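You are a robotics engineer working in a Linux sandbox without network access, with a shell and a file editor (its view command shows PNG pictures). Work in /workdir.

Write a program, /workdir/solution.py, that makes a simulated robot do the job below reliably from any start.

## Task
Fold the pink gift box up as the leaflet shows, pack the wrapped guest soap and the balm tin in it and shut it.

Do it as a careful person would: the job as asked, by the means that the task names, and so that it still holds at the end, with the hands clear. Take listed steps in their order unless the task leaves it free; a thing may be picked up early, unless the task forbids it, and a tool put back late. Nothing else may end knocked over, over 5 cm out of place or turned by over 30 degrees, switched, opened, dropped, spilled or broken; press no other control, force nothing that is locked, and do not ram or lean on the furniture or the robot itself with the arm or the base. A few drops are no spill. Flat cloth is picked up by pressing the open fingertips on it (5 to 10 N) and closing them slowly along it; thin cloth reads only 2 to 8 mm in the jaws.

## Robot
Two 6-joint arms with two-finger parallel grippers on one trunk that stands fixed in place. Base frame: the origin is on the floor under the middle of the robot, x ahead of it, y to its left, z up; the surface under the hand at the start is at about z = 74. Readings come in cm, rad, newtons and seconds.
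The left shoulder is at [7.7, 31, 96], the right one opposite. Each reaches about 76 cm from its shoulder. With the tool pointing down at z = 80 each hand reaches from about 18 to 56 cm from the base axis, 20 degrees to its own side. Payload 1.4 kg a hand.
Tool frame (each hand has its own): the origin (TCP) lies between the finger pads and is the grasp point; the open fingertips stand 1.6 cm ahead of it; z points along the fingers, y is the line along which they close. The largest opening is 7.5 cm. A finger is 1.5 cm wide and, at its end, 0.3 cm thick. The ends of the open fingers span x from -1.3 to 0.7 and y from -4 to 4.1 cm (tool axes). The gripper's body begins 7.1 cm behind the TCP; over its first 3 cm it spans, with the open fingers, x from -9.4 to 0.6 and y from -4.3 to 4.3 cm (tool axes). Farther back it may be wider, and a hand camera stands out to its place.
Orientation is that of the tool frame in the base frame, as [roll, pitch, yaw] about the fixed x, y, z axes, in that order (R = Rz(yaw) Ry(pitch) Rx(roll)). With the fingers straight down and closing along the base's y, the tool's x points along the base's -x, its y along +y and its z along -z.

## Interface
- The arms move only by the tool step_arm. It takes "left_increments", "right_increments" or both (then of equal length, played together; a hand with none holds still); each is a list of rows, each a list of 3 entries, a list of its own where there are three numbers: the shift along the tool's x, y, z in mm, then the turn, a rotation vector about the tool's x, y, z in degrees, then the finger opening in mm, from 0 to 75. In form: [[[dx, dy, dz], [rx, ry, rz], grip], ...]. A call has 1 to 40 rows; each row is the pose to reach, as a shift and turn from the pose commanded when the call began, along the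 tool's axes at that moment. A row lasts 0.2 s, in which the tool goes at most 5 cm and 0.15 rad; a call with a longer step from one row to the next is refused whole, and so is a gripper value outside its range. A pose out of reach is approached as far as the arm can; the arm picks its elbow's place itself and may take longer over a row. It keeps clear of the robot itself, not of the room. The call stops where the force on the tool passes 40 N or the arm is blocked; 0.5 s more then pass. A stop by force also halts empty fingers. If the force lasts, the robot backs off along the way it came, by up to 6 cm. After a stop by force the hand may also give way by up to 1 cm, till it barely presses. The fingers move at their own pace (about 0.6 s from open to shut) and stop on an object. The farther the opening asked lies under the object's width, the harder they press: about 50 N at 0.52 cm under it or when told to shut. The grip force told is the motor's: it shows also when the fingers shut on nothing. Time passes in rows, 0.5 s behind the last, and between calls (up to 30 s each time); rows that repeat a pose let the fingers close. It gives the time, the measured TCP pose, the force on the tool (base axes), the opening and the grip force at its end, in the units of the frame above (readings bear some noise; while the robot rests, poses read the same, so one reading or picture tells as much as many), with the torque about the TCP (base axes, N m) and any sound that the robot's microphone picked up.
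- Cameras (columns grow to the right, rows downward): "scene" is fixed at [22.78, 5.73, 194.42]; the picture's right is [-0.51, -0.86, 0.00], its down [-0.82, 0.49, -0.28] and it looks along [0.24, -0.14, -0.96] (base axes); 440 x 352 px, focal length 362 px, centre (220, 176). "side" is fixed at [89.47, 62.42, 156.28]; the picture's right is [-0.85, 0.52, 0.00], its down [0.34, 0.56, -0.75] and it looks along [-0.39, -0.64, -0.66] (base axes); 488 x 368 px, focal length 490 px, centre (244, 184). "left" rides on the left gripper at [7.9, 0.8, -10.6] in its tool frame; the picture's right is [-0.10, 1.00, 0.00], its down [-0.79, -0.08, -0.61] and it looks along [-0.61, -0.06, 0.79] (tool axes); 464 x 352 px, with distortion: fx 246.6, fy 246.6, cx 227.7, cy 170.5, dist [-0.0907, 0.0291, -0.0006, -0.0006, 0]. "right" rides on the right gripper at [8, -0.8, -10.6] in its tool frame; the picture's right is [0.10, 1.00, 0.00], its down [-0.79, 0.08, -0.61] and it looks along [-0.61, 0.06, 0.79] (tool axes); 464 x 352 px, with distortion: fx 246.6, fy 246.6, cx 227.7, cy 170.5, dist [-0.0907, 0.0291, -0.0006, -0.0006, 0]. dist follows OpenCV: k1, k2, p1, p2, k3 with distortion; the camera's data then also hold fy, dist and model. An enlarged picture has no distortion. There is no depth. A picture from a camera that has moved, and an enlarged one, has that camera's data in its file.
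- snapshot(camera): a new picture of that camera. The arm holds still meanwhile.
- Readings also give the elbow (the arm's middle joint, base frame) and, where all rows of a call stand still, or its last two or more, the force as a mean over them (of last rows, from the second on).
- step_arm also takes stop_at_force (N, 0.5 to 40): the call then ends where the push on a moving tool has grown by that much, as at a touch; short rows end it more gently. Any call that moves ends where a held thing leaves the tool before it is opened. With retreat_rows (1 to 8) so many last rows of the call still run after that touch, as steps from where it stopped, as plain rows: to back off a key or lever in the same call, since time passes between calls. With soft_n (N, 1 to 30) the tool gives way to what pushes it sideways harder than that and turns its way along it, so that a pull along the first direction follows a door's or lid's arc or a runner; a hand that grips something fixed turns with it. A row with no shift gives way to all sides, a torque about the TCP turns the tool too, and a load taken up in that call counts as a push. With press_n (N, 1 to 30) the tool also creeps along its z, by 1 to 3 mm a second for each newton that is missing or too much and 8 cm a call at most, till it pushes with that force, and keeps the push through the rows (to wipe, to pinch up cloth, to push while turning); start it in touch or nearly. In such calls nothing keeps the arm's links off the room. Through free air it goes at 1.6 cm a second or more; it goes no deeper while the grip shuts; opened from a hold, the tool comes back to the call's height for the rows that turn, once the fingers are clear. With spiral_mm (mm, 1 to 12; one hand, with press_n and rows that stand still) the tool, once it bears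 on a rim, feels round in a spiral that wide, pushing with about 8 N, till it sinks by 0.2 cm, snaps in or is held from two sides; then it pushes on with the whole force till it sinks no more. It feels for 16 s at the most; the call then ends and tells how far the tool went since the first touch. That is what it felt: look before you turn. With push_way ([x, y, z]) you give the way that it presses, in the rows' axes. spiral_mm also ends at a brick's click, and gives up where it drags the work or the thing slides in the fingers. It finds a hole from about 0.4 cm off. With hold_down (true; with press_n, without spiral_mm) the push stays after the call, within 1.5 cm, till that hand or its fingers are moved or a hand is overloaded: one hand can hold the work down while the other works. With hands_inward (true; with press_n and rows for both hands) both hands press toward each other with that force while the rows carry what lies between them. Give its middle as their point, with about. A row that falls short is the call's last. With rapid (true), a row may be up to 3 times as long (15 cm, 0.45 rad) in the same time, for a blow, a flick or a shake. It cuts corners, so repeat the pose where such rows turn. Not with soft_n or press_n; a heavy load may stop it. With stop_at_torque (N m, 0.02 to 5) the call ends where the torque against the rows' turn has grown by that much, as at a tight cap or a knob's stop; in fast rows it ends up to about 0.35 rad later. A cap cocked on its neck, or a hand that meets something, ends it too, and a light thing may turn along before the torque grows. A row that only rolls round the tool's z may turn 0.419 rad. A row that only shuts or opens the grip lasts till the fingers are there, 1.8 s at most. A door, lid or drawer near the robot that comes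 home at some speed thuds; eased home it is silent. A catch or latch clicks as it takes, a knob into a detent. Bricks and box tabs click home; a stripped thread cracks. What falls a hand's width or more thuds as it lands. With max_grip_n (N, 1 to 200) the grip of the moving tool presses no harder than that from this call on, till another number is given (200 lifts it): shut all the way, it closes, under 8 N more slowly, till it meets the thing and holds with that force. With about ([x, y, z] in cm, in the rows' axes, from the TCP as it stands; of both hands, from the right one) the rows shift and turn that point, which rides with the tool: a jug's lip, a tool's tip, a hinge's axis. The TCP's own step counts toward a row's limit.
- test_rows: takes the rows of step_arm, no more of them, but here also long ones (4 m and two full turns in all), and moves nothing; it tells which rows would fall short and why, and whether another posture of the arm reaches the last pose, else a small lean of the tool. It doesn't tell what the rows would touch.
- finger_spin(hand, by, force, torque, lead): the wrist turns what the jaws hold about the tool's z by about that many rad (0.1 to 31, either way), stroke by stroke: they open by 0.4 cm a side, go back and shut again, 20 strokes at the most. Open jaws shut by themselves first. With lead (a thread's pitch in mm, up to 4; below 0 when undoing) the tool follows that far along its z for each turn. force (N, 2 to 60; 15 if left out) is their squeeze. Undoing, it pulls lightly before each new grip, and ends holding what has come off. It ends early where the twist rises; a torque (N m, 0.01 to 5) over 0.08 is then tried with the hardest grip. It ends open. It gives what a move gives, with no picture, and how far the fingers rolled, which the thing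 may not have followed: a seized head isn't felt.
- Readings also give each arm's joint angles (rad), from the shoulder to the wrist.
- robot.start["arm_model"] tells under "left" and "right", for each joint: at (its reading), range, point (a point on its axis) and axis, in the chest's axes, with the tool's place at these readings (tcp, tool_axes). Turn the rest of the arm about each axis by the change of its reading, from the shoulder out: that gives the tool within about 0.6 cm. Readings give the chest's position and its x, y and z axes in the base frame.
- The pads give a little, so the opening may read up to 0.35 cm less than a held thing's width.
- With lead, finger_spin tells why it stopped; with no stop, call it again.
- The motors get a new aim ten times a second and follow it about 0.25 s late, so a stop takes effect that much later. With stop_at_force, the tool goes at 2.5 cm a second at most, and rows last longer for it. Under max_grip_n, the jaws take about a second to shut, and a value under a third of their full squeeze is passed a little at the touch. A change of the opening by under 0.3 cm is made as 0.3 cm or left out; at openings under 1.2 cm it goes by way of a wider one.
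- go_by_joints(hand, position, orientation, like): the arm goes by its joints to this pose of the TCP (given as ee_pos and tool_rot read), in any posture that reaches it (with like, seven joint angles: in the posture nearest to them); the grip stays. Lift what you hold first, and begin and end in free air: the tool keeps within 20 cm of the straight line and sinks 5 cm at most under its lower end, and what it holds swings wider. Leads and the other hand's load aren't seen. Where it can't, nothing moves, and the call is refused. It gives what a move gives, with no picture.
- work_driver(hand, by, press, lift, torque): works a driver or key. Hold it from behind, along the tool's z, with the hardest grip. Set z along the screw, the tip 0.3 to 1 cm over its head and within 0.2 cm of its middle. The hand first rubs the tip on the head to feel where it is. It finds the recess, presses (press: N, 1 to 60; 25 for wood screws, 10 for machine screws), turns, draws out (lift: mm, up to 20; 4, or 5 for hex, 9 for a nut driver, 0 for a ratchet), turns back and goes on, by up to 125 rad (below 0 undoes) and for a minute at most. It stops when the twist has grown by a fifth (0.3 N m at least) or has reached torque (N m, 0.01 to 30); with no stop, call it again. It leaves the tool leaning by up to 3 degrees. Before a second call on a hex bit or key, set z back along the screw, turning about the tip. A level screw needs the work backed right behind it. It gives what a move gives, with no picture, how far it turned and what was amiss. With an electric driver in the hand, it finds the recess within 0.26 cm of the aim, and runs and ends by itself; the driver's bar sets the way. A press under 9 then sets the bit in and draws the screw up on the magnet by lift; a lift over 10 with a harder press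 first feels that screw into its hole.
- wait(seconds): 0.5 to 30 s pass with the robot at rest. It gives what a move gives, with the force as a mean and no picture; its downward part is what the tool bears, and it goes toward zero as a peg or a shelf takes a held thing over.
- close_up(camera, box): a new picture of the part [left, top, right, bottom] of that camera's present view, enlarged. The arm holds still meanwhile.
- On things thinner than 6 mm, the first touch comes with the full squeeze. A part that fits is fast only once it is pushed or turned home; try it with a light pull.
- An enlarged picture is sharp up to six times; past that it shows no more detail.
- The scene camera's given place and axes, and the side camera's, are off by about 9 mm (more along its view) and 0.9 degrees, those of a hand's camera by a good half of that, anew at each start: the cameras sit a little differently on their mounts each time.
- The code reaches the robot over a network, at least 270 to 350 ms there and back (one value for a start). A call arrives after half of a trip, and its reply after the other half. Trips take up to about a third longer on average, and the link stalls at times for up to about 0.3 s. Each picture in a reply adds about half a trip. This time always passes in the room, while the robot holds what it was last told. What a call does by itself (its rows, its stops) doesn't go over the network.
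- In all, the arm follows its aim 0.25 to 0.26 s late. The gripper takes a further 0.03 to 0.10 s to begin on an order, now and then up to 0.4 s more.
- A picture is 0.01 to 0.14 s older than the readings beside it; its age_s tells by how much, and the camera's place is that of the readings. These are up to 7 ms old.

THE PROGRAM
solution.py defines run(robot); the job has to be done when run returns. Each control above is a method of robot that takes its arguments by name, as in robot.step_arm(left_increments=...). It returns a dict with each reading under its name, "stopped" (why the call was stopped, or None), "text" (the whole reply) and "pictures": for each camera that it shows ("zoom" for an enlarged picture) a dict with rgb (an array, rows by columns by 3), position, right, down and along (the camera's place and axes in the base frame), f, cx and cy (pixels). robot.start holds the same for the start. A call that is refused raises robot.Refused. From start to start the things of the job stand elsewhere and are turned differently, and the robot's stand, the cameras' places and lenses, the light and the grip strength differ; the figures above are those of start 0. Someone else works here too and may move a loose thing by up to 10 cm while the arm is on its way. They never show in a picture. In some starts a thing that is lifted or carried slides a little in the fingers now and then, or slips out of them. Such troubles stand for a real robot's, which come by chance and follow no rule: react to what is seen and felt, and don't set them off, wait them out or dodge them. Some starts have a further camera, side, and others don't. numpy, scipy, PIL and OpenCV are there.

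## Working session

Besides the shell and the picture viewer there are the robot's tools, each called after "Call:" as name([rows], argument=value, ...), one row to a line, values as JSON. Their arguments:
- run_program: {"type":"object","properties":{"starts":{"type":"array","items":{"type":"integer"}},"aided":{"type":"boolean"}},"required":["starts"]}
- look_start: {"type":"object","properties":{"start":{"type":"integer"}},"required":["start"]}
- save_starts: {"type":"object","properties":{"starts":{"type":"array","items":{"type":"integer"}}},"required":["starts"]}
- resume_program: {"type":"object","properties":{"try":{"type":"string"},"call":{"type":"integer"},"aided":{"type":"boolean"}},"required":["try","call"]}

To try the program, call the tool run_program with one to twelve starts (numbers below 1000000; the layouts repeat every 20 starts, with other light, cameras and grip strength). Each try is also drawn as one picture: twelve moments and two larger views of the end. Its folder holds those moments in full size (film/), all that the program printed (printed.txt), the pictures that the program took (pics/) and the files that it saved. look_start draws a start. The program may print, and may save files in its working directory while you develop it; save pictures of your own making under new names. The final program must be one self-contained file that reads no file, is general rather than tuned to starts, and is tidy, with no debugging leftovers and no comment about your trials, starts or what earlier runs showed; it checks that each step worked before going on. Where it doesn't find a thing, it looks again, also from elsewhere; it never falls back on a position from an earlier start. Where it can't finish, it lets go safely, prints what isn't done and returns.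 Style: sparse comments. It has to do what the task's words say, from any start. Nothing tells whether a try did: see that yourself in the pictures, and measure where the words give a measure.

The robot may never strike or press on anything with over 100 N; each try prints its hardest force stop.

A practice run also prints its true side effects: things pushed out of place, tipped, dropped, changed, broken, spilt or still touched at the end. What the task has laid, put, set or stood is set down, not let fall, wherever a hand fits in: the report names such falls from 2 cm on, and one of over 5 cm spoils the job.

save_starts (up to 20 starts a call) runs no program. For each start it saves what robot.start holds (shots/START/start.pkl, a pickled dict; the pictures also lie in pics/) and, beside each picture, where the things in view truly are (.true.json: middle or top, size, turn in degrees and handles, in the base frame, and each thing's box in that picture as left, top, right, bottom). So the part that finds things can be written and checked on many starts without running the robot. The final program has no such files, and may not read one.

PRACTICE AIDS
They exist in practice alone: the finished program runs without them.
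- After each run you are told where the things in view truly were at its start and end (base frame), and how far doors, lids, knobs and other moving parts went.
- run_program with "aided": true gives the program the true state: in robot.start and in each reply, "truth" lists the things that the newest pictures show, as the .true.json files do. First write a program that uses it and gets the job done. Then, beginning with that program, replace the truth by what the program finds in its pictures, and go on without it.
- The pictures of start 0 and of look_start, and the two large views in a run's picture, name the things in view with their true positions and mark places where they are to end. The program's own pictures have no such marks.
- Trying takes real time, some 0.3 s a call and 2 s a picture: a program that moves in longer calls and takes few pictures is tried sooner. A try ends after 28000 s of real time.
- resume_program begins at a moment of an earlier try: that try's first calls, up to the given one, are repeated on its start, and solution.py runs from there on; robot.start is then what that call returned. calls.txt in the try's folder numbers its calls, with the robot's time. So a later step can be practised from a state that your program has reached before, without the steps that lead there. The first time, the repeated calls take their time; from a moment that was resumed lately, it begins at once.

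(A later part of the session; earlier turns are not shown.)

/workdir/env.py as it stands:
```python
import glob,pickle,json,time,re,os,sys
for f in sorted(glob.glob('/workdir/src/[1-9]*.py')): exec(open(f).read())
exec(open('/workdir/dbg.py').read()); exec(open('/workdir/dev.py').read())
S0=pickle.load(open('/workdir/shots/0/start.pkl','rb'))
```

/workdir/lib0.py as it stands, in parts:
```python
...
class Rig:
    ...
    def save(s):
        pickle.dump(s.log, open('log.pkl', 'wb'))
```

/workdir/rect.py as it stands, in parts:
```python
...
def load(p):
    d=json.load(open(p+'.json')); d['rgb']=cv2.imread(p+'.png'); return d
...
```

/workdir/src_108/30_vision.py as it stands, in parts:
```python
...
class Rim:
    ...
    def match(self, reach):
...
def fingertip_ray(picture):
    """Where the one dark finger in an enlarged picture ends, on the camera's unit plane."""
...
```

Call:
run_program(starts=[232,1212,1252,1052,1292,1132], aided=true)

```text
start 232: the program ran to its end; ended at 2293 s after 1005 calls; force stops 2, the hardest at 40 N; side effects: none; picture: runs/116_start232/film.png
truly, at the start (base frame, cm): pink gift box middle [24.0, -5.3, 74.1], turned -121.0 degrees; wrapped guest soap middle [25.5, 30.8, 75.4], turned 6.0 degrees; pink gift box inside top [24.4, -5.5, 74.3], turned -121.0 degrees; balm tin middle [34.9, 31.8, 75.3], turned 6.0 degrees; bamboo tray middle [29.7, 31.3, 74.6], turned 6.0 degrees; pink gift box back wall middle [31.8, -10.0, 74.1], turned to -0.0 degrees (shut 90.0, open 0.0); pink gift box left outer wall middle [30.3, 5.2, 74.1], turned to -0.0 degrees (shut 90.0, open 0.0); pink gift box left back ear middle [37.3, -0.5, 74.1], turned to 0.0 degrees (shut 90.0, open 0.0); pink gift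 box front wall middle [16.3, -0.6, 74.1], turned to 0.0 degrees (shut 90.0, open 0.0); pink gift box left wall top middle [32.3, 8.4, 74.1], turned to 0.0 degrees (shut 90.0, open 0.0); pink gift box left front ear middle [22.1, 8.7, 74.1], turned to -0.0 degrees (shut 90.0, open 0.0); pink gift box right outer wall middle [17.7, -15.8, 74.1], turned to -0.0 degrees (shut 90.0, open 0.0); pink gift box right back ear middle [26.0, -19.3, 74.1], turned to 0.0 degrees (shut 90.0, open 0.0); pink gift box left inner wall middle [34.2, 11.6, 74.1], turned to 0.0 degrees (shut 90.0, open 0.0); pink gift box lid middle [39.4, -14.5, 74.1], turned to -0.0 degrees (shut 90.0, open 0.0); pink gift box left lid wing middle [44.6, -5.8, 74.1], turned to 0.0 degrees (shut 90.0, open 0.0)
truly, at the end (base frame, cm): pink gift box middle [32.4, -7.3, 74.1], turned -93.0 degrees; wrapped guest soap middle [32.2, -4.4, 75.3], turned -93.0 degrees; pink gift box inside top [32.8, -7.3, 74.3], turned -93.0 degrees; balm tin middle [31.9, -11.2, 75.2], turned -78.0 degrees; bamboo tray middle [29.7, 31.3, 74.6], turned 6.0 degrees
truly, parts that move: pink gift box back wall turns from 90 (shut) to 0 (open) degrees: -0 at the start, -0 to 152.3 on the way, 91 at the end; pink gift box left outer wall turns from 90 (shut) to 0 (open) degrees: -0 at the start, -0 to 93.2 on the way, 89.6 at the end; pink gift box left back ear turns from 90 (shut) to 0 (open) degrees: 0 at the start, -47.1 to 172 on the way, 89.5 at the end; pink gift box front wall turns from 90 (shut) to 0 (open) degrees: 0 at the start, 0 to 144.4 on the way, 89.3 at the end; pink gift box left wall top turns from 90 (shut) to 0 (open) degrees: 0 at the start, -0.1 to 99.4 on the way, 87.3 at the end; pink gift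 box left front ear turns from 90 (shut) to 0 (open) degrees: -0 at the start, -18.1 to 169.6 on the way, 89.5 at the end; pink gift box right outer wall turns from 90 (shut) to 0 (open) degrees: -0 at the start, -0 to 90.4 on the way, 89.6 at the end; pink gift box right back ear turns from 90 (shut) to 0 (open) degrees: 0 at the start, -47.1 to 165.5 on the way, 89.5 at the end
Trying again: a move was cut short
Trying again: a move was cut short
DONE None t=2293 n=1005 cpu=427 {('raise_wall', 'front'): 3, ('fold_wing', 'wingL'): 2, ('fold_wing', 'wingR'): 2}

start 1212: the program ran to its end; ended at 2200 s after 961 calls; force stops 0; side effects: none; picture: runs/116_start1212/film.png
truly, at the start (base frame, cm): pink gift box middle [24.0, -5.3, 74.1], turned -121.0 degrees; wrapped guest soap middle [25.5, 30.8, 75.4], turned 6.0 degrees; pink gift box inside top [24.4, -5.5, 74.3], turned -121.0 degrees; balm tin middle [34.9, 31.8, 75.3], turned 6.0 degrees; bamboo tray middle [29.7, 31.3, 74.6], turned 6.0 degrees; pink gift box left outer wall middle [30.3, 5.2, 74.1], turned to -0.0 degrees (shut 90.0, open 0.0); pink gift box left inner wall middle [34.2, 11.6, 74.1], turned to 0.0 degrees (shut 90.0, open 0.0); pink gift box left back ear middle [37.3, -0.5, 74.1], turned to 0.0 degrees (shut 90.0, open 0.0); pink gift box back wall middle [31.8, -10.0, 74.1], turned to -0.0 degrees (shut 90.0, open 0.0); pink gift box left wall top middle [32.3, 8.4, 74.1], turned to 0.0 degrees (shut 90.0, open 0.0); pink gift box left front ear middle [22.1, 8.7, 74.1], turned to -0.0 degrees (shut 90.0, open 0.0); pink gift box front wall middle [16.3, -0.6, 74.1], turned to 0.0 degrees (shut 90.0, open 0.0); pink gift box right outer wall middle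 [17.7, -15.8, 74.1], turned to -0.0 degrees (shut 90.0, open 0.0); pink gift box left lid wing middle [44.6, -5.8, 74.1], turned to 0.0 degrees (shut 90.0, open 0.0); pink gift box lid middle [39.4, -14.5, 74.1], turned to -0.0 degrees (shut 90.0, open 0.0); pink gift box right back ear middle [26.0, -19.3, 74.1], turned to 0.0 degrees (shut 90.0, open 0.0)
truly, at the end (base frame, cm): pink gift box middle [32.2, -6.7, 74.1], turned -93.0 degrees; wrapped guest soap middle [32.1, -3.8, 75.3], turned -92.0 degrees; pink gift box inside top [32.6, -6.7, 74.3], turned -93.0 degrees; balm tin middle [31.9, -10.7, 75.2], turned -78.0 degrees; bamboo tray middle [29.7, 31.3, 74.6], turned 6.0 degrees
truly, parts that move: pink gift box left outer wall turns from 90 (shut) to 0 (open) degrees: -0 at the start, -0 to 93.7 on the way, 89.6 at the end; pink gift box left inner wall turns from 90 (shut) to 0 (open) degrees: 0 at the start, -0.1 to 110.5 on the way, 90 at the end; pink gift box left back ear turns from 90 (shut) to 0 (open) degrees: 0 at the start, -41.7 to 172 on the way, 89.5 at the end; pink gift box back wall turns from 90 (shut) to 0 (open) degrees: -0 at the start, -0 to 151.3 on the way, 91 at the end; pink gift box left wall top turns from 90 (shut) to 0 (open) degrees: 0 at the start, -0.1 to 99.2 on the way, 89.4 at the end; pink gift box left front ear turns from 90 (shut) to 0 (open) degrees: -0 at the start, -20 to 168.5 on the way, 89.5 at the end; pink gift box front wall turns from 90 (shut) to 0 (open) degrees: 0 at the start, 0 to 145.2 on the way, 89.3 at the end; pink gift box right outer wall turns from 90 (shut) to 0 (open) degrees: -0 at the start, -0 to 90.4 on the way, 89.6 at the end
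DONE None t=2200 n=961 cpu=397 {('raise_wall', 'back'): 2, ('fold_wing', 'wingL'): 2, ('fold_wing', 'wingR'): 2}

start 1252: the program ran to its end; ended at 2370 s after 996 calls; force stops 0; side effects: none; picture: runs/116_start1252/film.png
truly, at the start (base frame, cm): pink gift box middle [24.0, -5.3, 74.1], turned -121.0 degrees; wrapped guest soap middle [25.5, 30.9, 75.4], turned 6.0 degrees; pink gift box inside top [24.4, -5.5, 74.3], turned -121.0 degrees; balm tin middle [34.9, 31.8, 75.3], turned 6.0 degrees; bamboo tray middle [29.7, 31.3, 74.6], turned 6.0 degrees; pink gift box left outer wall middle [30.3, 5.2, 74.1], turned to -0.0 degrees (shut 90.0, open 0.0); pink gift box back wall middle [31.8, -9.9, 74.1], turned to -0.0 degrees (shut 90.0, open 0.0); pink gift box left back ear middle [37.3, -0.4, 74.1], turned to 0.0 degrees (shut 90.0, open 0.0); pink gift box front wall middle [16.3, -0.6, 74.1], turned to 0.0 degrees (shut 90.0, open 0.0); pink gift box left wall top middle [32.3, 8.4, 74.1], turned to 0.0 degrees (shut 90.0, open 0.0); pink gift box left front ear middle [22.1, 8.8, 74.1], turned to -0.0 degrees (shut 90.0, open 0.0); pink gift box left inner wall middle [34.2, 11.6, 74.1], turned to 0.0 degrees (shut 90.0, open 0.0); pink gift box right outer wall middle [17.7, -15.8, 74.1], turned to -0.0 degrees (shut 90.0, open 0.0); pink gift box right back ear middle [26.0, -19.3, 74.1], turned to 0.0 degrees (shut 90.0, open 0.0); pink gift box lid middle [39.4, -14.5, 74.1], turned to -0.0 degrees (shut 90.0, open 0.0); pink gift box left lid wing middle [44.6, -5.8, 74.1], turned to 0.0 degrees (shut 90.0, open 0.0)
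truly, at the end (base frame, cm): pink gift box middle [38.1, -16.1, 74.1], turned -92.0 degrees; wrapped guest soap middle [25.5, 30.9, 75.4], turned 6.0 degrees; pink gift box inside top [38.5, -16.1, 74.3], turned -92.0 degrees; balm tin middle [34.9, 31.8, 75.3], turned 6.0 degrees; pink gift box tuck flap middle [45.2, -16.3, 94.9], turned to -0.5 degrees (shut 90.0, open 0.0); pink gift box left lid wing middle [44.5, -6.0, 86.4], turned to 0.6 degrees (shut 90.0, open 0.0); pink gift box right lid wing middle [44.0, -26.5, 86.4], turned to -0.8 degrees (shut 90.0, open 0.0); pink gift box left wall top middle [38.3, -7.5, 81.0], turned to 89.0 degrees (shut 90.0, open 0.0); pink gift box right wall top middle [37.8, -24.6, 80.9], turned to 90.5 degrees (shut 90.0, open 0.0); pink gift box lid middle [44.3, -16.2, 86.4], turned to -5.7 degrees (shut 90.0, open 0.0); pink gift box right front ear middle [34.6, -24.5, 77.5], turned to 89.5 degrees (shut 90.0, open 0.0); pink gift box left front ear middle [35.1, -7.5, 77.5], turned to 89.5 degrees (shut 90.0, open 0.0); pink gift box left outer wall middle [38.3, -7.2, 77.6], turned to 89.6 degrees (shut 90.0, open 0.0); pink gift box left inner wall middle [38.3, -7.9, 77.6], turned to 90.4 degrees (shut 90.0, open 0.0); pink gift box right outer wall middle [37.8, -24.9, 77.6], turned to 89.6 degrees (shut 90.0, open 0.0); pink gift box right inner wall middle [37.8, -24.2, 77.6], turned to 88.9 degrees (shut 90.0, open 0.0)
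truly, parts that move: pink gift box left outer wall turns from 90 (shut) to 0 (open) degrees: -0 at the start, -0 to 92.4 on the way, 89.6 at the end; pink gift box back wall turns from 90 (shut) to 0 (open) degrees: -0 at the start, -0 to 150.6 on the way, 89.9 at the end; pink gift box left back ear turns from 90 (shut) to 0 (open) degrees: 0 at the start, -39.4 to 172 on the way, 89.5 at the end; pink gift box front wall turns from 90 (shut) to 0 (open) degrees: 0 at the start, 0 to 144 on the way, 89.1 at the end; pink gift box left wall top turns from 90 (shut) to 0 (open) degrees: 0 at the start, -0.1 to 99.1 on the way, 89 at the end; pink gift box left front ear turns from 90 (shut) to 0 (open) degrees: -0 at the start, -17.2 to 168.8 on the way, 89.5 at the end; pink gift box left inner wall turns from 90 (shut) to 0 (open) degrees: 0 at the start, 0 to 103.9 on the way, 90.4 at the end; pink gift box right outer wall turns from 90 (shut) to 0 (open) degrees: -0 at the start, -0 to 90.4 on the way, 89.6 at the end
FAILED lock side (topR) did not work lock_side topR t=2369 n=996 cpu=326 {('lock_side', 'topR'): 8, ('pinch_side', 'innerR'): 7}

start 1052: the program ran to its end; ended at 933 s after 391 calls; force stops 1, the hardest at 40 N; side effects: none; picture: runs/116_start1052/film.png
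truly, at the start (base frame, cm): pink gift box middle [24.0, -5.3, 74.1], turned -121.0 degrees; wrapped guest soap middle [25.5, 30.8, 75.4], turned 6.0 degrees; pink gift box inside top [24.4, -5.5, 74.3], turned -121.0 degrees; balm tin middle [34.9, 31.8, 75.3], turned 6.0 degrees; pink gift box left outer wall middle [30.3, 5.2, 74.1], turned to -0.0 degrees (shut 90.0, open 0.0); pink gift box back wall middle [31.8, -10.0, 74.1], turned to -0.0 degrees (shut 90.0, open 0.0); pink gift box left back ear middle [37.3, -0.5, 74.1], turned to 0.0 degrees (shut 90.0, open 0.0); pink gift box left wall top middle [32.3, 8.4, 74.1], turned to 0.0 degrees (shut 90.0, open 0.0); pink gift box front wall middle [16.3, -0.6, 74.1], turned to 0.0 degrees (shut 90.0, open 0.0); pink gift box left front ear middle [22.1, 8.7, 74.1], turned to -0.0 degrees (shut 90.0, open 0.0); pink gift box left inner wall middle [34.2, 11.6, 74.1], turned to 0.0 degrees (shut 90.0, open 0.0); pink gift box right outer wall middle [17.7, -15.8, 74.1], turned to -0.0 degrees (shut 90.0, open 0.0); pink gift box left lid wing middle [44.6, -5.8, 74.1], turned to 0.0 degrees (shut 90.0, open 0.0); pink gift box lid middle [39.4, -14.5, 74.1], turned to -0.0 degrees (shut 90.0, open 0.0); pink gift box right back ear middle [26.0, -19.3, 74.1], turned to 0.0 degrees (shut 90.0, open 0.0); pink gift box right front ear middle [10.7, -10.1, 74.1], turned to -0.0 degrees (shut 90.0, open 0.0)
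truly, at the end (base frame, cm): pink gift box middle [35.3, -11.4, 74.1], turned 178.0 degrees; wrapped guest soap middle [25.5, 30.8, 75.4], turned 6.0 degrees; pink gift box inside top [35.3, -11.8, 74.3], turned 178.0 degrees; balm tin middle [34.9, 31.8, 75.3], turned 6.0 degrees; pink gift box right lid wing middle [24.4, -28.9, 74.2], turned to 0.4 degrees (shut 90.0, open 0.0); pink gift box right back ear middle [24.0, -19.8, 74.2], turned to 0.4 degrees (shut 90.0, open 0.0); pink gift box lid middle [34.6, -29.3, 74.2], turned to -0.0 degrees (shut 90.0, open 0.0); pink gift box back wall middle [35.0, -20.4, 74.2], turned to 0.0 degrees (shut 90.0, open 0.0); pink gift box right outer wall middle [23.1, -10.9, 74.2], turned to 0.0 degrees (shut 90.0, open 0.0); pink gift box right wall top middle [19.3, -10.7, 74.2], turned to 0.0 degrees (shut 90.0, open 0.0); pink gift box right front ear middle [24.7, -2.0, 74.2], turned to 0.3 degrees (shut 90.0, open 0.0); pink gift box right inner wall middle [15.7, -10.6, 74.2], turned to 0.0 degrees (shut 90.0, open 0.0); pink gift box tuck flap middle [34.3, -37.8, 74.2], turned to 0.0 degrees (shut 90.0, open 0.0); pink gift box front wall middle [35.7, -2.4, 74.2], turned to 0.1 degrees (shut 90.0, open 0.0); pink gift box left lid wing middle [44.8, -29.7, 74.2], turned to 0.3 degrees (shut 90.0, open 0.0); pink gift box left back ear middle [46.0, -20.7, 74.2], turned to 0.3 degrees (shut 90.0, open 0.0)
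truly, parts that move: pink gift box left outer wall turns from 90 (shut) to 0 (open) degrees: -0 at the start, -0 to -0 on the way, 0 at the end; pink gift box back wall turns from 90 (shut) to 0 (open) degrees: -0 at the start, -0 to -0 on the way, 0 at the end; pink gift box left back ear turns from 90 (shut) to 0 (open) degrees: 0 at the start, 0 to 0.3 on the way, 0.3 at the end; pink gift box left wall top turns from 90 (shut) to 0 (open) degrees: 0 at the start, 0 to 0.2 on the way, 0.1 at the end; pink gift box front wall turns from 90 (shut) to 0 (open) degrees: 0 at the start, -0.1 to 0.2 on the way, 0.1 at the end; pink gift box left front ear turns from 90 (shut) to 0 (open) degrees: -0 at the start, -0 to 0.2 on the way, 0 at the end; pink gift box left inner wall turns from 90 (shut) to 0 (open) degrees: 0 at the start, -0.1 to 0 on the way, -0.1 at the end; pink gift box right outer wall turns from 90 (shut) to 0 (open) degrees: -0 at the start, -0 to -0 on the way, 0 at the end
Trying again: a move was cut short
FAILED raise wall (back) did not work raise_wall back t=932 n=391 cpu=169 {('raise_wall', 'back'): 8}

start 1292: the program ran to its end; ended at 2091 s after 930 calls; force stops 0; side effects: none; picture: runs/116_start1292/film.png
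truly, at the start (base frame, cm): pink gift box middle [24.0, -5.3, 74.1], turned -121.0 degrees; wrapped guest soap middle [25.5, 30.8, 75.4], turned 6.0 degrees; pink gift box inside top [24.4, -5.5, 74.3], turned -121.0 degrees; balm tin middle [34.9, 31.8, 75.3], turned 6.0 degrees; pink gift box left outer wall middle [30.3, 5.2, 74.1], turned to -0.0 degrees (shut 90.0, open 0.0); pink gift box left back ear middle [37.3, -0.5, 74.1], turned to 0.0 degrees (shut 90.0, open 0.0); pink gift box back wall middle [31.8, -10.0, 74.1], turned to -0.0 degrees (shut 90.0, open 0.0); pink gift box left wall top middle [32.3, 8.4, 74.1], turned to 0.0 degrees (shut 90.0, open 0.0); pink gift box front wall middle [16.3, -0.6, 74.1], turned to 0.0 degrees (shut 90.0, open 0.0); pink gift box left front ear middle [22.1, 8.7, 74.1], turned to -0.0 degrees (shut 90.0, open 0.0); pink gift box left inner wall middle [34.2, 11.6, 74.1], turned to 0.0 degrees (shut 90.0, open 0.0); bamboo tray middle [29.7, 31.3, 74.6], turned 6.0 degrees; pink gift box right outer wall middle [17.7, -15.8, 74.1], turned to -0.0 degrees (shut 90.0, open 0.0); pink gift box left lid wing middle [44.6, -5.8, 74.1], turned to 0.0 degrees (shut 90.0, open 0.0); pink gift box lid middle [39.4, -14.5, 74.1], turned to -0.0 degrees (shut 90.0, open 0.0); pink gift box right back ear middle [26.0, -19.3, 74.1], turned to 0.0 degrees (shut 90.0, open 0.0)
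truly, at the end (base frame, cm): pink gift box middle [31.9, -8.5, 74.1], turned -92.0 degrees; wrapped guest soap middle [31.5, -5.8, 75.3], turned -91.0 degrees; pink gift box inside top [32.3, -8.5, 74.3], turned -92.0 degrees; balm tin middle [31.3, -12.2, 75.2], turned -76.0 degrees; bamboo tray middle [29.7, 31.3, 74.6], turned 6.0 degrees; pink gift box right wall top middle [31.5, -17.0, 80.9], turned to 90.6 degrees (shut 90.0, open 0.0); pink gift box right outer wall middle [31.5, -17.3, 77.6], turned to 89.6 degrees (shut 90.0, open 0.0); pink gift box right back ear middle [34.6, -17.1, 77.4], turned to 89.5 degrees (shut 90.0, open 0.0); pink gift box right inner wall middle [31.5, -16.6, 77.6], turned to 88.8 degrees (shut 90.0, open 0.0); pink gift box right lid wing middle [31.7, -16.2, 78.2], turned to 89.1 degrees (shut 90.0, open 0.0); pink gift box lid middle [31.9, -8.5, 80.7], turned to 91.4 degrees (shut 90.0, open 0.0); pink gift box back wall middle [37.4, -8.7, 77.6], turned to 91.0 degrees (shut 90.0, open 0.0); pink gift box tuck flap middle [26.5, -8.2, 77.4], turned to 88.2 degrees (shut 90.0, open 0.0); pink gift box front wall middle [26.2, -8.2, 77.5], turned to 89.3 degrees (shut 90.0, open 0.0)
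truly, parts that move: pink gift box left outer wall turns from 90 (shut) to 0 (open) degrees: -0 at the start, -0 to 92.5 on the way, 89.6 at the end; pink gift box left back ear turns from 90 (shut) to 0 (open) degrees: 0 at the start, -46.5 to 171.5 on the way, 89.5 at the end; pink gift box back wall turns from 90 (shut) to 0 (open) degrees: -0 at the start, -0 to 152.1 on the way, 91 at the end; pink gift box left wall top turns from 90 (shut) to 0 (open) degrees: 0 at the start, -0.1 to 99.6 on the way, 90.7 at the end; pink gift box front wall turns from 90 (shut) to 0 (open) degrees: 0 at the start, 0 to 145.3 on the way, 89.3 at the end; pink gift box left front ear turns from 90 (shut) to 0 (open) degrees: -0 at the start, -20.1 to 169.8 on the way, 89.5 at the end; pink gift box left inner wall turns from 90 (shut) to 0 (open) degrees: 0 at the start, 0 to 106.7 on the way, 88.7 at the end; pink gift box right outer wall turns from 90 (shut) to 0 (open) degrees: -0 at the start, -0 to 90.4 on the way, 89.6 at the end
DONE None t=2090 n=930 cpu=303 {('fold_wing', 'wingL'): 2, ('fold_wing', 'wingR'): 2}

start 1132: the program ran to its end; ended at 2270 s after 1018 calls; force stops 0; side effects: none; picture: runs/116_start1132/film.png
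truly, at the start (base frame, cm): pink gift box middle [24.0, -5.3, 74.1], turned -121.0 degrees; wrapped guest soap middle [25.5, 30.8, 75.4], turned 6.0 degrees; pink gift box inside top [24.4, -5.5, 74.3], turned -121.0 degrees; balm tin middle [34.9, 31.8, 75.3], turned 6.0 degrees; pink gift box left outer wall middle [30.3, 5.2, 74.1], turned to -0.0 degrees (shut 90.0, open 0.0); pink gift box left wall top middle [32.3, 8.4, 74.1], turned to 0.0 degrees (shut 90.0, open 0.0); pink gift box left back ear middle [37.3, -0.5, 74.1], turned to 0.0 degrees (shut 90.0, open 0.0); pink gift box left front ear middle [22.1, 8.7, 74.1], turned to -0.0 degrees (shut 90.0, open 0.0); bamboo tray middle [29.7, 31.3, 74.6], turned 6.0 degrees; pink gift box back wall middle [31.8, -10.0, 74.1], turned to -0.0 degrees (shut 90.0, open 0.0); pink gift box front wall middle [16.3, -0.6, 74.1], turned to 0.0 degrees (shut 90.0, open 0.0); pink gift box left inner wall middle [34.2, 11.6, 74.1], turned to 0.0 degrees (shut 90.0, open 0.0); pink gift box right outer wall middle [17.7, -15.8, 74.1], turned to -0.0 degrees (shut 90.0, open 0.0); pink gift box left lid wing middle [44.6, -5.8, 74.1], turned to 0.0 degrees (shut 90.0, open 0.0); pink gift box lid middle [39.4, -14.5, 74.1], turned to -0.0 degrees (shut 90.0, open 0.0); pink gift box right back ear middle [26.0, -19.3, 74.1], turned to 0.0 degrees (shut 90.0, open 0.0)
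truly, at the end (base frame, cm): pink gift box middle [30.5, -7.5, 74.1], turned -92.0 degrees; wrapped guest soap middle [29.8, -4.5, 75.3], turned -91.0 degrees; pink gift box inside top [30.9, -7.5, 74.3], turned -92.0 degrees; bamboo tray middle [29.7, 31.3, 74.6], turned 6.0 degrees; pink gift box right wall top middle [30.1, -16.0, 81.0], turned to 90.0 degrees (shut 90.0, open 0.0); pink gift box right outer wall middle [30.1, -16.4, 77.6], turned to 89.6 degrees (shut 90.0, open 0.0); pink gift box right back ear middle [33.2, -16.1, 77.4], turned to 89.5 degrees (shut 90.0, open 0.0); pink gift box right inner wall middle [30.1, -15.6, 77.6], turned to 89.4 degrees (shut 90.0, open 0.0); pink gift box right lid wing middle [30.3, -15.2, 78.2], turned to 89.1 degrees (shut 90.0, open 0.0); pink gift box lid middle [30.5, -7.5, 80.7], turned to 91.5 degrees (shut 90.0, open 0.0); pink gift box back wall middle [36.1, -7.7, 77.6], turned to 91.0 degrees (shut 90.0, open 0.0)
truly, parts that move: pink gift box left outer wall turns from 90 (shut) to 0 (open) degrees: -0 at the start, -0 to 93.3 on the way, 89.6 at the end; pink gift box left wall top turns from 90 (shut) to 0 (open) degrees: 0 at the start, -0.1 to 99.4 on the way, 91.4 at the end; pink gift box left back ear turns from 90 (shut) to 0 (open) degrees: 0 at the start, -49.6 to 169.5 on the way, 89.5 at the end; pink gift box left front ear turns from 90 (shut) to 0 (open) degrees: -0 at the start, -10.5 to 168.7 on the way, 89.5 at the end; pink gift box back wall turns from 90 (shut) to 0 (open) degrees: -0 at the start, -0 to 152.9 on the way, 91 at the end; pink gift box front wall turns from 90 (shut) to 0 (open) degrees: 0 at the start, 0 to 141.3 on the way, 89.3 at the end; pink gift box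 left inner wall turns from 90 (shut) to 0 (open) degrees: 0 at the start, 0 to 96.8 on the way, 88 at the end; pink gift box right outer wall turns from 90 (shut) to 0 (open) degrees: -0 at the start, -0 to 90.4 on the way, 89.6 at the end
DONE None t=2270 n=1018 cpu=449 {('raise_wall', 'front'): 2, ('fold_wing', 'wingL'): 2, ('fold_wing', 'wingR'): 2}
```

```bash
cd /workdir; python lg.py 116:1052 - 330 full | cut -c1-420; python lg.py 116:1252 'side' 330 | tail -19 | head -9| cut -c1-380; grep -c click runs/116_start1252/log.txt; grep -o "\[[0-9]*\]>> [^[]*click[^[]\{0,20\}" runs/116_start*/log.txt | cut -c1-90
```

```text
== 116_start1052
cal x=24.6 y=-4.6 yaw=-31.1 gauge [0.61 0.73 0 0 0 -0] n 43 raise_wall back drag [35 -9 -88]  => x=32.1 y=-16.4 yaw=-55.7 [n57]
drag [35 -9 -88] [63]>> stopped in row 17 (left hand): the force on the tool passed its limit at 40 N (the readings are from after the !! back off  => x=31.7 y=-13.2 yaw=-71.0 [n74]
raise_wall back drag [35 -9 -88] err88 tR+179  => x=32.8 y=-9.9 yaw=-85.0 [n88]
room [1 1.7 2 2.5] [1.4 2.2 1.5 1.6] 0 0 0 0 0 0 0 0 0 0 0 0 0 0 0 0 0 0 0 0 0 0 0 0 0 lag1.8 err129 tR+99  => [n129]
raise_wall back room [1 1.7 2 2.5] [1.4 2.2 1.5 1.6] 0 0 0 0 0 0 0 0 0 0 0 0 0 0 0 0 0 0 0 0 0 0 0 0 0 lag2.0 err170 tR+95  => [n170]
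raise_wall back drag [37 -3 -88]  => x=35.9 y=-4.9 yaw=-88.8 [n184]
room [1.3 2.7 2 2.5] [1.2 2.2 1.3 1.8] 0 0 0 0 0 0 0 0 0 0 0 0 0 0 0 0 0 0 0 0 0 0 0 0 0 lag1.7  => [n224]
raise_wall back room [1.3 2.7 2 2.5] [1.2 2.2 1.3 1.8] 0 0 0 0 0 0 0 0 0 0 0 0 0 0 0 0 0 0 0 0 0 0 0 0 0 lag1.7  => [n264]
raise_wall back drag [35 -18 -100]  => x=35.1 y=-15.2 yaw=-103.4 [n281]
drag [35 -18 -100]  => y=-16.6 yaw=-101.1 [n295]
room [0.9 0.4 2 2.4] [1.3 4.1 1.3 1.5] 0 0 0 0 0 0 0 0 0 0 0 0 0 0 0 0 0 0 0 0 0 0 0 0 0 lag1.7  => [n336]
raise_wall back drag [35 -9 -88]  => x=35.9 y=-10.7 yaw=-92.3 [n351]
room [1.3 2 2 2.5] [1.4 3.4 1.5 2.1] 0 0 0 0 0 0 0 0 0 0 0 0 0 0 0 0 0 0 0 0 0 0 0 0 0 lag1.8  => [n391]
raise_wall back => 
raise_side outerR r0.6/0.6 ~90>45 lag1.3  => lid=-7 wR=-2 oR=45 tR=3 [n553]
roll_side innerR r0.7/0.8 ~90/98/62>90/98/62 [572]>> heard: click, click [572]>> stopped in row 2 (right hand): the held thing left the tool [573]>> stopped in row 1 (right hand): the held thing left the tool 90/80/99 lag0.8  => feR=90 oR=90 tR=81 iR=98 [n599]
lock_side topR  => tR=91 iR=88 [n617]
pinch_side innerR r1.1/1.3 90/91/88 lag0.1  => [n651]
lock_side topR  => [n671]
pinch_side innerR r1.1/1.2 90/91/88 lag0.1  => [n704]
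lock_side topR  => [n722]
pinch_side innerR r1.1/1.2 90/91/88 lag0.1  => [n755]
lock_side topR  => [n773]
2
runs/116_start1132/log.txt:[532]>> heard: click, click 
runs/116_start1132/log.txt:[646]>> heard: click, click 
runs/116_start1212/log.txt:[520]>> heard: click, click 
runs/116_start1212/log.txt:[609]>> heard: click, click 
runs/116_start1252/log.txt:[484]>> heard: click, click 
runs/116_start1252/log.txt:[572]>> heard: click, click  
runs/116_start1292/log.txt:[497]>> heard: click, click 
runs/116_start1292/log.txt:[588]>> heard: click, click 
runs/116_start232/log.txt:[544]>> heard: click, click 
runs/116_start232/log.txt:[654]>> heard: click, click 
```

```bash
cd /workdir; python - <<'E'
import glob,re,numpy as np
R=[]
for f in sorted(glob.glob('runs/116_*/vis.txt')):
    for l in open(f):
        m=re.match(r'(\d+) (.*?) ?(\d\.\d\d) \[(.*)\] (\S+)',l)
        e=np.array(m[4].split(),float); R.append((float(m[3]),np.hypot(*e[:2]),abs(e[2])))
        if R[-1][1]>.7 or R[-1][2]>2.5: print(f[14:18],l.strip())
R=np.array(R)
for a,b in (0,.1),(.1,.2),(.2,.3),(.3,.5),(.5,1.1):
    s=R[(R[:,0]>=a)&(R[:,0]<b)]
    if len(s): print(a,b,len(s),np.percentile(s[:,1],[50,90,100]).round(2),np.percentile(s[:,2],[50,90,100]).round(2))
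E
sed -n 1,110p src/60_moves.py
```

```text
1132 993 tuck_in tuck 0.95 [-2.06  0.54 -0.19] 0.01
1212 366 fold_ear back earL 0.71 [ 0.82  0.28 -3.22] 0.01
1212 441 fold_ear back earR 0.41 [ 0.68  0.29 -1.9 ] 0.02
1252 167 crease_wall back 0.31 [-0.05 -0.07  2.83] 0.05
1252 406 fold_ear back earR 0.43 [ 1.05  0.37 -2.11] 0.02
1252 593 roll_side innerR 0.38 [-0.72  0.07  0.63] 0.03
1292 167 raise_wall front 0.44 [ 0.77 -2.02  6.46] 0.06
1292 901 tuck_in tuck 0.51 [-0.81 -0.15 -0.48] 0.02
232/ 150 crease_wall back 0.36 [ 0.58 -0.83 -4.96] 0.03
232/ 165 raise_wall front 0.64 [  0.41  -3.32 -17.01] 0.20
232/ 463 fold_ear back earR 0.12 [ 1.42  0.29 -2.5 ] 0.10
0 0.1 1 [0.59 0.59 0.59] [0.22 0.22 0.22]
0.1 0.2 19 [0.16 0.35 1.45] [0.94 2.26 2.5 ]
0.2 0.3 11 [0.08 0.3  0.39] [0.36 0.89 1.15]
0.3 0.5 59 [0.2  0.4  2.16] [0.34 1.4  6.46]
0.5 1.1 401 [0.15 0.29 3.35] [ 0.18  0.78 17.01]
# ---------------------------------------------------------------- the moves that fold a crease

MOMENT = {'front': 29, 'back': 29, 'lid': 26, 'tuck': 25, 'ear': 11, 'wing': 17, 'outer': 20, 'top': 18, 'inner': 18}
UPRIGHT = 89.3


def moment(name):
    """The moment in N cm that keeps a crease folding."""
    return MOMENT[name.split()[-1].rstrip('LR')]


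def rest_after(angle):
    """Where a crease comes to rest that has been folded this far."""
    return np.interp(angle, (15, 26, 45, 110, 126, 142, 153, 180), (0, 6, 18, 53, 63, 79, 92, 120))


def on_panel(state, name, u, v):
    """Axes on a panel's outer face, with z pointing through the card."""
    return panel_frames(state)[NAMES.index(name)] @ shift(u, v, -CARD / 2)


def poke(state, name, uv, force=0.0, off=0.0, down=0.0):
    """A way that puts the shut fingertips on a panel's outer face, or so far off it; down bends the push downward."""
    T = on_panel(state, name, *uv)
    point, push = apply(T, (0, 0, -0.3 - off)), T[:3, 2] - down * UP
    return Way(any_turn(point), [state], 0, [(force * push / (push @ T[:3, 2]), point)])


def reloading(now, angle):
    """The share of the full moment that it takes to bring a crease from its rest to this angle."""
    return min(1, 0.1 + (angle - now) / (15 + 0.75 * abs(now)))


def push_ways(state, name, top, course):
    """Pushes a standing flap so far and lets it come back.

    The course's rows give for an angle the spot to push on, the sway of the panel that bears the flap and the push's rise."""
    parent, pivot, axis, _ = PANELS[name]
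    now, rest, course = state[name], rest_after(top), np.transpose(course)

    def way(angle, load=0.0, off=0.0):
        u, v, sway, rise = (np.interp(angle, course[0], values) for values in course[1:])
        lever = abs(axis[0] * (v - pivot[1]) - axis[1] * (u - pivot[0]))
        folds = {**state, name: angle, parent: state[parent] + load * sway}
        way = poke(folds, name, (u, side_of(name) * v), load * moment(name) / lever, off, -rise)
        if parent == 'back':
            way.states += [{**folds, 'lid': state['lid'] + 2 * (wall - folds[parent])} for wall in (state[parent], 93)]
        return way

    angles = [a for a in (0, 25, 50, 75, 100, 120, 140, 158) if now + 5 < a < top - 10] + [top]
    ways = [way(now, off=1.2), way(now)] + [way(a, reloading(now, a)) for a in angles]
    return ways + [way(rest + t * (top - rest), t) for t in (0.6, 0.25, 0)] + [way(rest, off=1.5)]


def ear_ways(state, name):
    if 'front' in name:
        return push_ways(state, name, 163, [(0, -8.2, 12.6, 0, 0.2), (100, -8.2, 12.3, 0, 0)])
    sway = min(10, 91 - state['back'])
    return push_ways(state, name, 175, [(60, 8.6, 12.5, sway, 0.35), (90, 8.4, 12.3, sway - 2, 0), (140, 7.7, 12.3, -5, 0)])


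def wing_ways(state, name):
    return push_ways(state, name, 174, [(50, 17.8, 11.8, 4, 0), (174, 17.5, 11.9, -6, 0)])


def twist_ways(state, name):
    """Pinches a wing from above and turns it part of the way; a push on it would bend the lid instead."""
    def way(angle, grip=0.0, off=0.0):
        folds = {**state, name: angle}
        T = on_panel(folds, name, 18.7 + off, 11.5 * side_of(name)) @ shift(z=CARD / 2)
        poses = [T @ pose(ry(-90) @ rz(90) @ ry(lean) @ rz(spin)) for lean in range(-60, 61, 10) for spin in (0, 180)]
        return Way(poses, [folds if grip else {**folds, name: -90}], grip, turn=0)

    now = state[name]
    ways = [way(now, 3.2, 4.5), way(now, 3.2)] + [way(a) for a in (20, 45, 65, 85, 104, 78, 52) if a > now + 5]
    return ways + [way(52, 2.4), way(52, 2.4, 4.5)]


def wall_ways(state, name, v):
    """Pushes a raised wall over, presses it nearly flat on the floor and lets it come back."""
    now, back = state[name], name == 'back'

    def way(angle, torque=0.0, off=0.0):
        lever = np.interp(angle, (100, 130), (6.3, 7.2) if back else (4.8, 5.9))
        return poke({**state, name: angle}, name, ((5.65 + lever) * (1 if back else -1), v), torque / lever, off,
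                    np.interp(angle, (125, 141), (0, 0.8)))

    over = [way(now, off=1.2), way(now)]
    over += [way(a, 0.9 * reloading(now, a) * moment(name)) for a in (60, 75, 90, 105, 118, 130) if a > now + 5]
    flat = [way(150, 100), way(156, 140), way(158, 165), way(150, 70)] if back else [way(148, 80), way(150, 100), way(146, 55)]
    return over + [way(141, 55)], flat + [way(138, 20), way(120, 9), way(100, 2), way(88), way(88, off=1.5)]


EDGES = {'front': ('front', (-12.45, 0), 180, 6.8, {}),
         'back': ('tuck', (29.4, 0), 0, 23.75, {'lid': 11, 'tuck': 4}),
         'outerL': ('innerL', (0, 23), 90, 14.2, {'topL': 7, 'innerL': 6}),
         'outerR': ('innerR', (0, -23), -90, 14.2, {'topR': 7, 'innerR': 6})}


def raise_ways(state, name, v, slant, top=100.0):
    """Gets a finger under the edge of a flap that lies on the table, lifts the flap and lets it come back."""
    panel, uv, outward, lever, give = EDGES[name]
    uv, weight, state = np.add(uv, (0, v)), moment(name) / lever, {**state, **dict.fromkeys(give, 0.0)}
    level = (on_panel({**state, name: 0}, panel, *uv) @ pose(rz(outward)))[:3, :3]

    def way(angle, out, tilts, inward=0.0, up=0.0, leans=(0,), rise=0.0):
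        load, grip = max(0, up / weight), np.interp(angle, (20, 45), (7.2, 3.2))
        folds = {**state, name: angle, **{key: load * a for key, a in give.items()}}
        E = on_panel(folds, panel, *uv) @ pose(rz(outward))
        point = apply(E, (out, 0, 0.05)) + rise * UP
```

```bash
cd /workdir; sed -n 110,150p src/60_moves.py; head -c 1500 runs/116_start1212/log.txt | tr '\n' ' ' | tr -s ' '; echo; grep -h "^cal" runs/116*/log.txt runs/09[1-4]*/log.txt | sed 's/ n .*//; s/ \+/ /g' | cut -c1-70; sed -n '98,122p' runs/116_start1052/trace.txt | cut -c1-200 | sed 's/| soap.*| left/|L/'
```

```text
        point = apply(E, (out, 0, 0.05)) + rise * UP
        turns = [(flip, lean, tilt) for flip in (-1, 1) for lean in leans for tilt in np.atleast_1d(tilts)]
        poses = [pose(level @ rx(lean) @ ry(tilt) @ rz(90 * flip) @ DOWN, point) @ shift(y=flip * grip / 2)
                 for flip, lean, tilt in turns]
        return Way(poses, [{**folds, name: angle + 4 if angle > 10 else -5}], grip,
                   [(E[:3, :3] @ (-inward, 0, up), point)], 20, [0.001 * (abs(lean) - tilt) for _, lean, tilt in turns])

    free, some, steep = range(-40, 41, 10), (-10, 0, 10), (55,) if name == 'front' else (46, 54)
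    grab = 3.0 + 0.85 * weight
    seat = [way(0, 1.5, slant), way(0, 1.5, slant, 0, -2.5), way(0, 1, slant, 2, -2.5), way(0, -0.3, slant, grab, -2.5)]
    if state[name] > 10:
        ways = [way(0, out, steep, leans=some, rise=rise) for out, rise in ((2.5, 2), (2, 0.7), (-0.6, 0.7))]
    else:
        ways = [way(0, 1.5, slant, rise=2), *seat, way(0, -0.4, 22, grab, -2), way(0, -0.4, 40, grab, -2), way(0, -0.2, 40, 0, -1),
                way(0, 1.5, 36, rise=0.4), way(0, 1.5, 20, rise=0.4), *seat]
        ways += [way(0, -0.4, tilts, grab, -2, some) for tilts in (22, 38, steep)]
        ways += [way(4, -1.2, steep, grab + 0.4 * weight, weight / 2, some)]
    rest = rest_after(top)
    for a in np.arange(20, top + 1, 20):
        ways.append(way(a, -1.8, steep if a < 30 else (38, 46, 54), 0.7 * weight * max(0, 1.3 - a / 60), weight, free))
    ways += [way((top + rest) / 2, -1.8, (38, 46, 54), 0, weight / 2, free),
             way(rest - 3, -1.8, (30, 38, 46, 54), leans=free), way(rest - 3, 1.5, (30, 38, 46, 54), leans=free)]
    ways[-1].states = ways[-2].states = [{**state, name: rest}]
    return ways


def bearing(state, spot):
    """The way to press on a spot: on top of a wall it leans inward, lest the box tip."""
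    return box_axes(state)[:3, :3] @ (0, -0.0028 * spot[1] * spot[2], -1)


def hold_way(states, spots, force):
    """Presses the box down at one of the spots; on top of a wall the hand leans away from the lid."""
    B, (_, v, height) = box_axes(states[0]), spots[0]
    poses = np.concatenate([any_turn(apply(B, spot)) for spot in spots])
    if height > 1:
        poses = poses[abs(np.sign(v) * poses[:, :3, 2] @ B[:3, 1] + 0.62) < 0.16]
        states = states + [{**state, 'wingL': 80, 'wingR': 80} for state in states if state['lid'] < 40]
    return Way(poses, states, 0, [(force * bearing(states[0], spots[0]), None)])


cal x=24.2 y=-5.4 yaw=-31.6 gauge [ 0.27 0.2 0. 0. 0. -0.01] n 41 # raise_wall back drag [ 35. -6. -88.] => x=32.1 y=-18.0 yaw=-59.2 [n55 t120] drag [ 35. -6. -88.] => x=29.5 y=-10.4 yaw=-70.8 [n68 t164] drag [ 35. -6. -88.] err81 tR+180 => x=31.0 y=-7.8 yaw=-80.8 [n81 t204] room [1. 2.3 2. 2.5] [1.3 2.1 1.5 1.1] -0 -0 -0 -0 0 0 0 -0 -0 -0 -0 -0 -0 0 0 0 2 0 0 0 0 0 0 0 0 lag1.7 err123 tR+180 => [n123 t293] # raise_wall back room [1. 2.4 2. 2.5] [1.3 2.1 1.5 1.1] 0 0 0 -0 0 0 0 0 -0 -0 -0 -0 -0 0 0 1 5 15 28 49 70 93 67 41 41 lag0.9 err166 tR+180 => back=41 lid=11 [n166 t391] # crease_wall back room [1.3 1.2 1.5 0.7] [1.3 1. 1.6 0.6] 41 62 77 90 104 117 129 137 lag0.6 142 lag0.4 145/10 145/-5 145/-16 145/-25 145/-10 146/-8 146/-8 lag0.5 149 151 151 137 111 91 88 88 lag0.9 err212 tR+182 => back=88 lid=-7 tuck=-1 beL=-19 beR=-19 y=-5.7 [n212 t519] # raise_wall front drag [ 39. -13. -50.] => back=80 x=35.5 y=-10.4 yaw=-59.8 [n226 t591] room [1.7 0.7 0.3 0.9] [1.5 0.5 0.3 0.6] 0 0 0 0 0 1 1 1 1 1 1 1 1 3 8 9 24 32 38 45 72 96 76 48 47 lag2.1 => front=47 [n265 t683] # crease_wall front room [1.7 1.5 1.5 0.9] [2.5 1.4 0.9 0.8] 47 58 75 92 102 114 128 138 lag0.8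 142 lag0.5 145 145 137 108 86 86 86 lag0.7 => front=86 feL=-7 feR=-7 x=36.8 y=-13.0 yaw=-64.7 [n298 t762] # fold_ear front earL carry [ 38. -21. 0.] => back=77 x=37.7 y=-20.8 yaw=-0.9 [n315 t802] room [2.8 1. 2. 1.4] [2.5 3.1 1.1 3.1] -7 35 64 84 108 124 1
cal x=24.6 y=-4.6 yaw=-31.1 gauge [ 0.61 0.73 0. 0. 0. -0. ]
cal x=24.3 y=-5.3 yaw=-31.2 gauge [ 0.31 0.09 0. 0. 0. -0. ]
cal x=24.2 y=-5.4 yaw=-31.6 gauge [ 0.27 0.2 0. 0. 0. -0.01]
cal x=24.0 y=-5.3 yaw=-31.6 gauge [ 0.09 0.28 0. 0. 0. -0.01]
cal x=24.2 y=-5.3 yaw=-31.5 gauge [ 0.21 0.14 0. 0. 0. -0.01]
cal x=24.1 y=-5.3 yaw=-31.5 gauge [ 0.17 0.22 0. 0. 0. -0.01]
cal x=28.6 y=-4.1 yaw=31.3 gauge [-0.56 -0.25 0. 0. 0. 0.01]
cal x=37.4 y=-11.0 yaw=21.0 gauge [-0.2 -0.23 0. 0. 0. -0.01]
cal x=32.3 y=-4.5 yaw=26.8 gauge [-0.39 -0.52 0. 0. 0. 0.01]
cal x=27.6 y=-15.5 yaw=-23.6 gauge [-0.18 0.32 0. 0. 0. 0.01]
cal x=36.3 y=-4.5 yaw=34.8 gauge [-0.66 -0.01 0. 0. 0. -0. ]
cal x=27.2 yaw=16.3 gauge [-0.19 -0.46 0. 0. 0. -0.01]
cal x=26.8 y=-5.1 yaw=-2.6 gauge [-0.76 -0.46 0. 0. 0. 0.02]
cal x=28.2 y=-14.9 gauge [-0.62 0.01 0. 0. 0. 0.02]
cal x=32.6 y=-29.1 yaw=25.8 gauge [-0.53 0.29 0. 0. 0. -0.02]
cal x=32.1 y=-4.2 yaw=26.6 gauge [-0.55 -0.15 0. 0. 0. 0.01]
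cal x=25.7 y=-18.2 yaw=-35.2 gauge [ 0.15 -0.04 0. 0. 0. 0.01]
cal x=32.8 y=-17.2 yaw=-2.6 gauge [ 0.52 -0.05 0. 0. 0. 0. ]
cal x=32.6 y=-14.8 yaw=-31.9 gauge [0.22 0.1 0. 0. 0. 0.01]
cal x=40.8 y=-14.5 yaw=-30.5 gauge [ 0.4 0.2 0. 0. 0. -0.02]
cal x=32.1 y=-4.2 yaw=26.6 gauge [-0.51 -0.09 0. 0. 0. 0.01]
cal x=36.5 y=-4.6 yaw=34.5 gauge [-0.5 0.01 0. 0. 0. -0.01]
cal x=32.7 y=-13.3 yaw=-5.2 gauge [-0.16 0.15 0. 0. 0. 0.01]
98 240 step_arm x=32.2 y=-10.6 yaw=-84.9 |L w0.00 g44 [32.2 -6.5 75.8] | right w7.19 g0 [ 34.3 -36.   76. ]
99 242 step_arm x=32.2 y=-10.6 yaw=-84.9 |L w0.00 g44 [32.2 -6.5 75.8] | right w7.21 g0 [ 34.3 -35.8  75.9]
100 243 step_arm x=32.2 y=-10.6 yaw=-84.9 |L w0.00 g44 [32.2 -6.5 75.8] | right w7.24 g3 [ 34.3 -34.9  75.8]
101 244 step_arm x=32.2 y=-10.6 yaw=-84.9 |L w0.00 g44 [32.2 -6.5 75.8] | right w7.21 g0 [ 34.2 -34.9  77.2]
102 246 step_arm x=32.2 y=-10.6 yaw=-84.9 |L w0.00 g44 [32.2 -6.5 75.8] | right w7.21 g0 [ 34.2 -34.7  78.1]
103 248 step_arm x=32.2 y=-10.6 yaw=-84.9 |L w0.00 g44 [32.2 -6.5 75.8] | right w7.17 g0 [ 34.1 -35.   78.1]
104 249 step_arm x=32.2 y=-10.6 yaw=-84.9 |L w0.00 g44 [32.2 -6.5 75.8] | right w7.19 g0 [ 34.  -35.9  78.1]
105 250 step_arm x=32.2 y=-10.6 yaw=-84.9 |L w0.00 g44 [32.2 -6.5 75.8] | right w7.17 g0 [ 34.  -35.4  77.2]
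106 252 step_arm x=32.2 y=-10.6 yaw=-84.9 |L w0.00 g43 [32.2 -6.5 75.8] | right w7.16 g0 [ 34.  -34.7  76.2]
107 253 step_arm x=32.2 y=-10.6 yaw=-84.9 |L w0.00 g44 [32.2 -6.5 75.8] | right w7.17 g0 [ 33.9 -34.7  76.1]
108 254 step_arm x=32.2 y=-10.6 yaw=-84.9 |L w0.00 g44 [32.2 -6.5 75.8] | right w7.19 g0 [ 34.  -34.4  76.1]
109 255 step_arm x=32.2 y=-10.6 yaw=-84.9 |L w0.00 g44 [32.2 -6.5 75.8] | right w7.22 g2 [ 34.  -34.1  76. ]
110 257 step_arm x=32.2 y=-10.6 yaw=-84.9 |L w0.00 g44 [32.2 -6.5 75.8] | right w7.21 g0 [ 33.9 -34.6  77.2]
111 258 step_arm x=32.2 y=-10.6 yaw=-84.9 |L w0.00 g44 [32.2 -6.5 75.8] | right w7.21 g0 [ 34.  -34.7  78. ]
112 260 step_arm x=32.2 y=-10.6 yaw=-84.9 |L w0.00 g44 [32.2 -6.5 75.8] | right w7.19 g0 [ 33.2 -34.5  78.4]
113 262 step_arm x=32.2 y=-10.6 yaw=-84.9 |L w0.00 g44 [32.2 -6.5 75.8] | right w7.21 g0 [ 32.6 -33.3  81. ]
114 265 step_arm x=32.2 y=-10.6 yaw=-84.9 |L w0.00 g44 [32.2 -6.5 75.7] | right w7.21 g0 [ 33.1 -31.6  87.6]
115 267 step_arm x=32.2 y=-10.6 yaw=-84.9 |L w0.00 g44 [32.2 -6.5 75.8] | right w4.00 g0 [ 33.3 -28.4  92.2]
116 271 step_arm x=32.2 y=-10.6 yaw=-84.9 |L w0.00 g43 [32.2 -6.5 75.8] | right w3.10 g0 [ 33.4 -22.6  95.9]
117 273 step_arm x=32.2 y=-10.6 yaw=-84.9 |L w0.00 g44 [32.2 -6.5 75.8] | right w3.10 g0 [ 33.2 -15.2  97.5]
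118 276 step_arm x=32.2 y=-10.6 yaw=-84.9 |L w0.00 g44 [32.2 -6.5 75.8] | right w3.10 g0 [32.8 -7.6 96.6]
119 280 step_arm x=32.2 y=-10.6 yaw=-84.9 |L w0.00 g44 [32.2 -6.5 75.8] | right w3.10 g0 [ 33.3 -19.4  97. ]
120 284 step_arm x=32.2 y=-10.6 yaw=-84.9 |L w0.00 g44 [32.2 -6.5 75.8] | right w3.10 g0 [ 33.6 -29.9  91. ]
121 286 step_arm x=32.2 y=-10.6 yaw=-84.9 |L w0.00 g44 [32.2 -6.5 75.8] | right w3.10 g0 [ 33.9 -32.   93. ]
122 289 step_arm x=32.2 y=-10.6 yaw=-84.8 |L w0.00 g44 [32.1 -6.2 78. ] | right w3.10 g0 [ 33.8 -32.1  93. ]
```

```bash
cd /workdir; cat > t87.py <<'E'
from env import *
from PIL import Image, ImageDraw
runs=['116_start1052','116_start1212','116_start232','116_start1292']
W=Image.new('RGB',(6*250,len(runs)*222))
for j,r in enumerate(runs):
    c=pickle.load(open(sorted(glob.glob(f'runs/{r}/ck_*.pkl'))[0],'rb'))
    for a in c['arms']: print(r[4:],a['name'][0],'q',np.degrees(a['error'][:6]).round(1),'sag',(a['error'][6:10]*1000).round(0),'base',a['error'][10:13].round(1),'cam',a['error'][15:18].round(2),np.degrees(a['error'][18:]).round(1))
    i=0
    for f in sorted(glob.glob(f'runs/{r}/pics/0[0-6]*_zoom.json')):
        d=json.load(open(f))
        if d['position'][2]>135: continue
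        m=Image.open(f[:-4]+'png').convert('RGB'); d['rgb']=np.array(m); ray=fingertip_ray(d)
        if ray is not None:
            x,y=ray*d['f']+(d['cx'],d['cy']); ImageDraw.Draw(m).ellipse((x-4,y-4,x+4,y+4),fill='lime')
        W.paste(m.resize((250,222)),(250*i,222*j)); i+=1
W.save('v/a.png')
E
export OMP_NUM_THREADS=1 OPENBLAS_NUM_THREADS=1; python t87.py
```

```text
start1052 l q [-0.4 -0.4  1.4 -1.7 -1.1 -1.3] sag [ 0. -1.  0.  7.] base [0.1 0.6 0.1] cam [0.42 0.08 0.72] [-0.1  0.7 -0.9]
start1052 r q [-0.2 -2.4 -3.   1.5 -0.9 -2.4] sag [ 4.  5. 31. -3.] base [-0.1 -0.8 -0.3] cam [ 0.45 -0.11  2.34] [ 0.1 -0.6  1.3]
start1212 l q [ 0.  -0.3  0.6 -1.6 -0.9 -0.6] sag [ 1. -0.  6.  1.] base [-0.  -0.   0.1] cam [-0.61  0.18 -0.28] [-0.1  0.1  0.1]
start1212 r q [-0.7 -0.6 -0.1 -0.5 -1.2 -1.2] sag [0. 3. 2. 5.] base [ 0. -0.  0.] cam [ 0.11 -0.59 -0.03] [0.3 0.2 0.2]
start232 l q [-0.  -0.7  0.7 -1.7 -1.  -0.5] sag [ 1. -0.  8. 19.] base [-0.1 -0.1  0.1] cam [-0.67  0.4   0.37] [ 0.1 -0.2  0.2]
start232 r q [-0.3 -1.1  0.3 -0.6 -1.3 -0.9] sag [ 1.  2.  6. 13.] base [ 0.2 -0.  -0.1] cam [0.43 0.4  0.08] [0.1 0.2 0.2]
start1292 l q [-0.1 -0.9  0.6 -1.6 -0.6 -0.6] sag [2. 0. 5. 9.] base [-0.2 -0.1 -0. ] cam [ 0.13 -0.58 -0.58] [-0.1 -0.1  0.6]
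start1292 r q [-0.4 -0.9  0.5 -0.7 -0.8 -0.9] sag [2. 1. 5. 4.] base [ 0.1  0.  -0. ] cam [ 0.07 -0.22  0.1 ] [ 0.6 -0.2  0.4]
```

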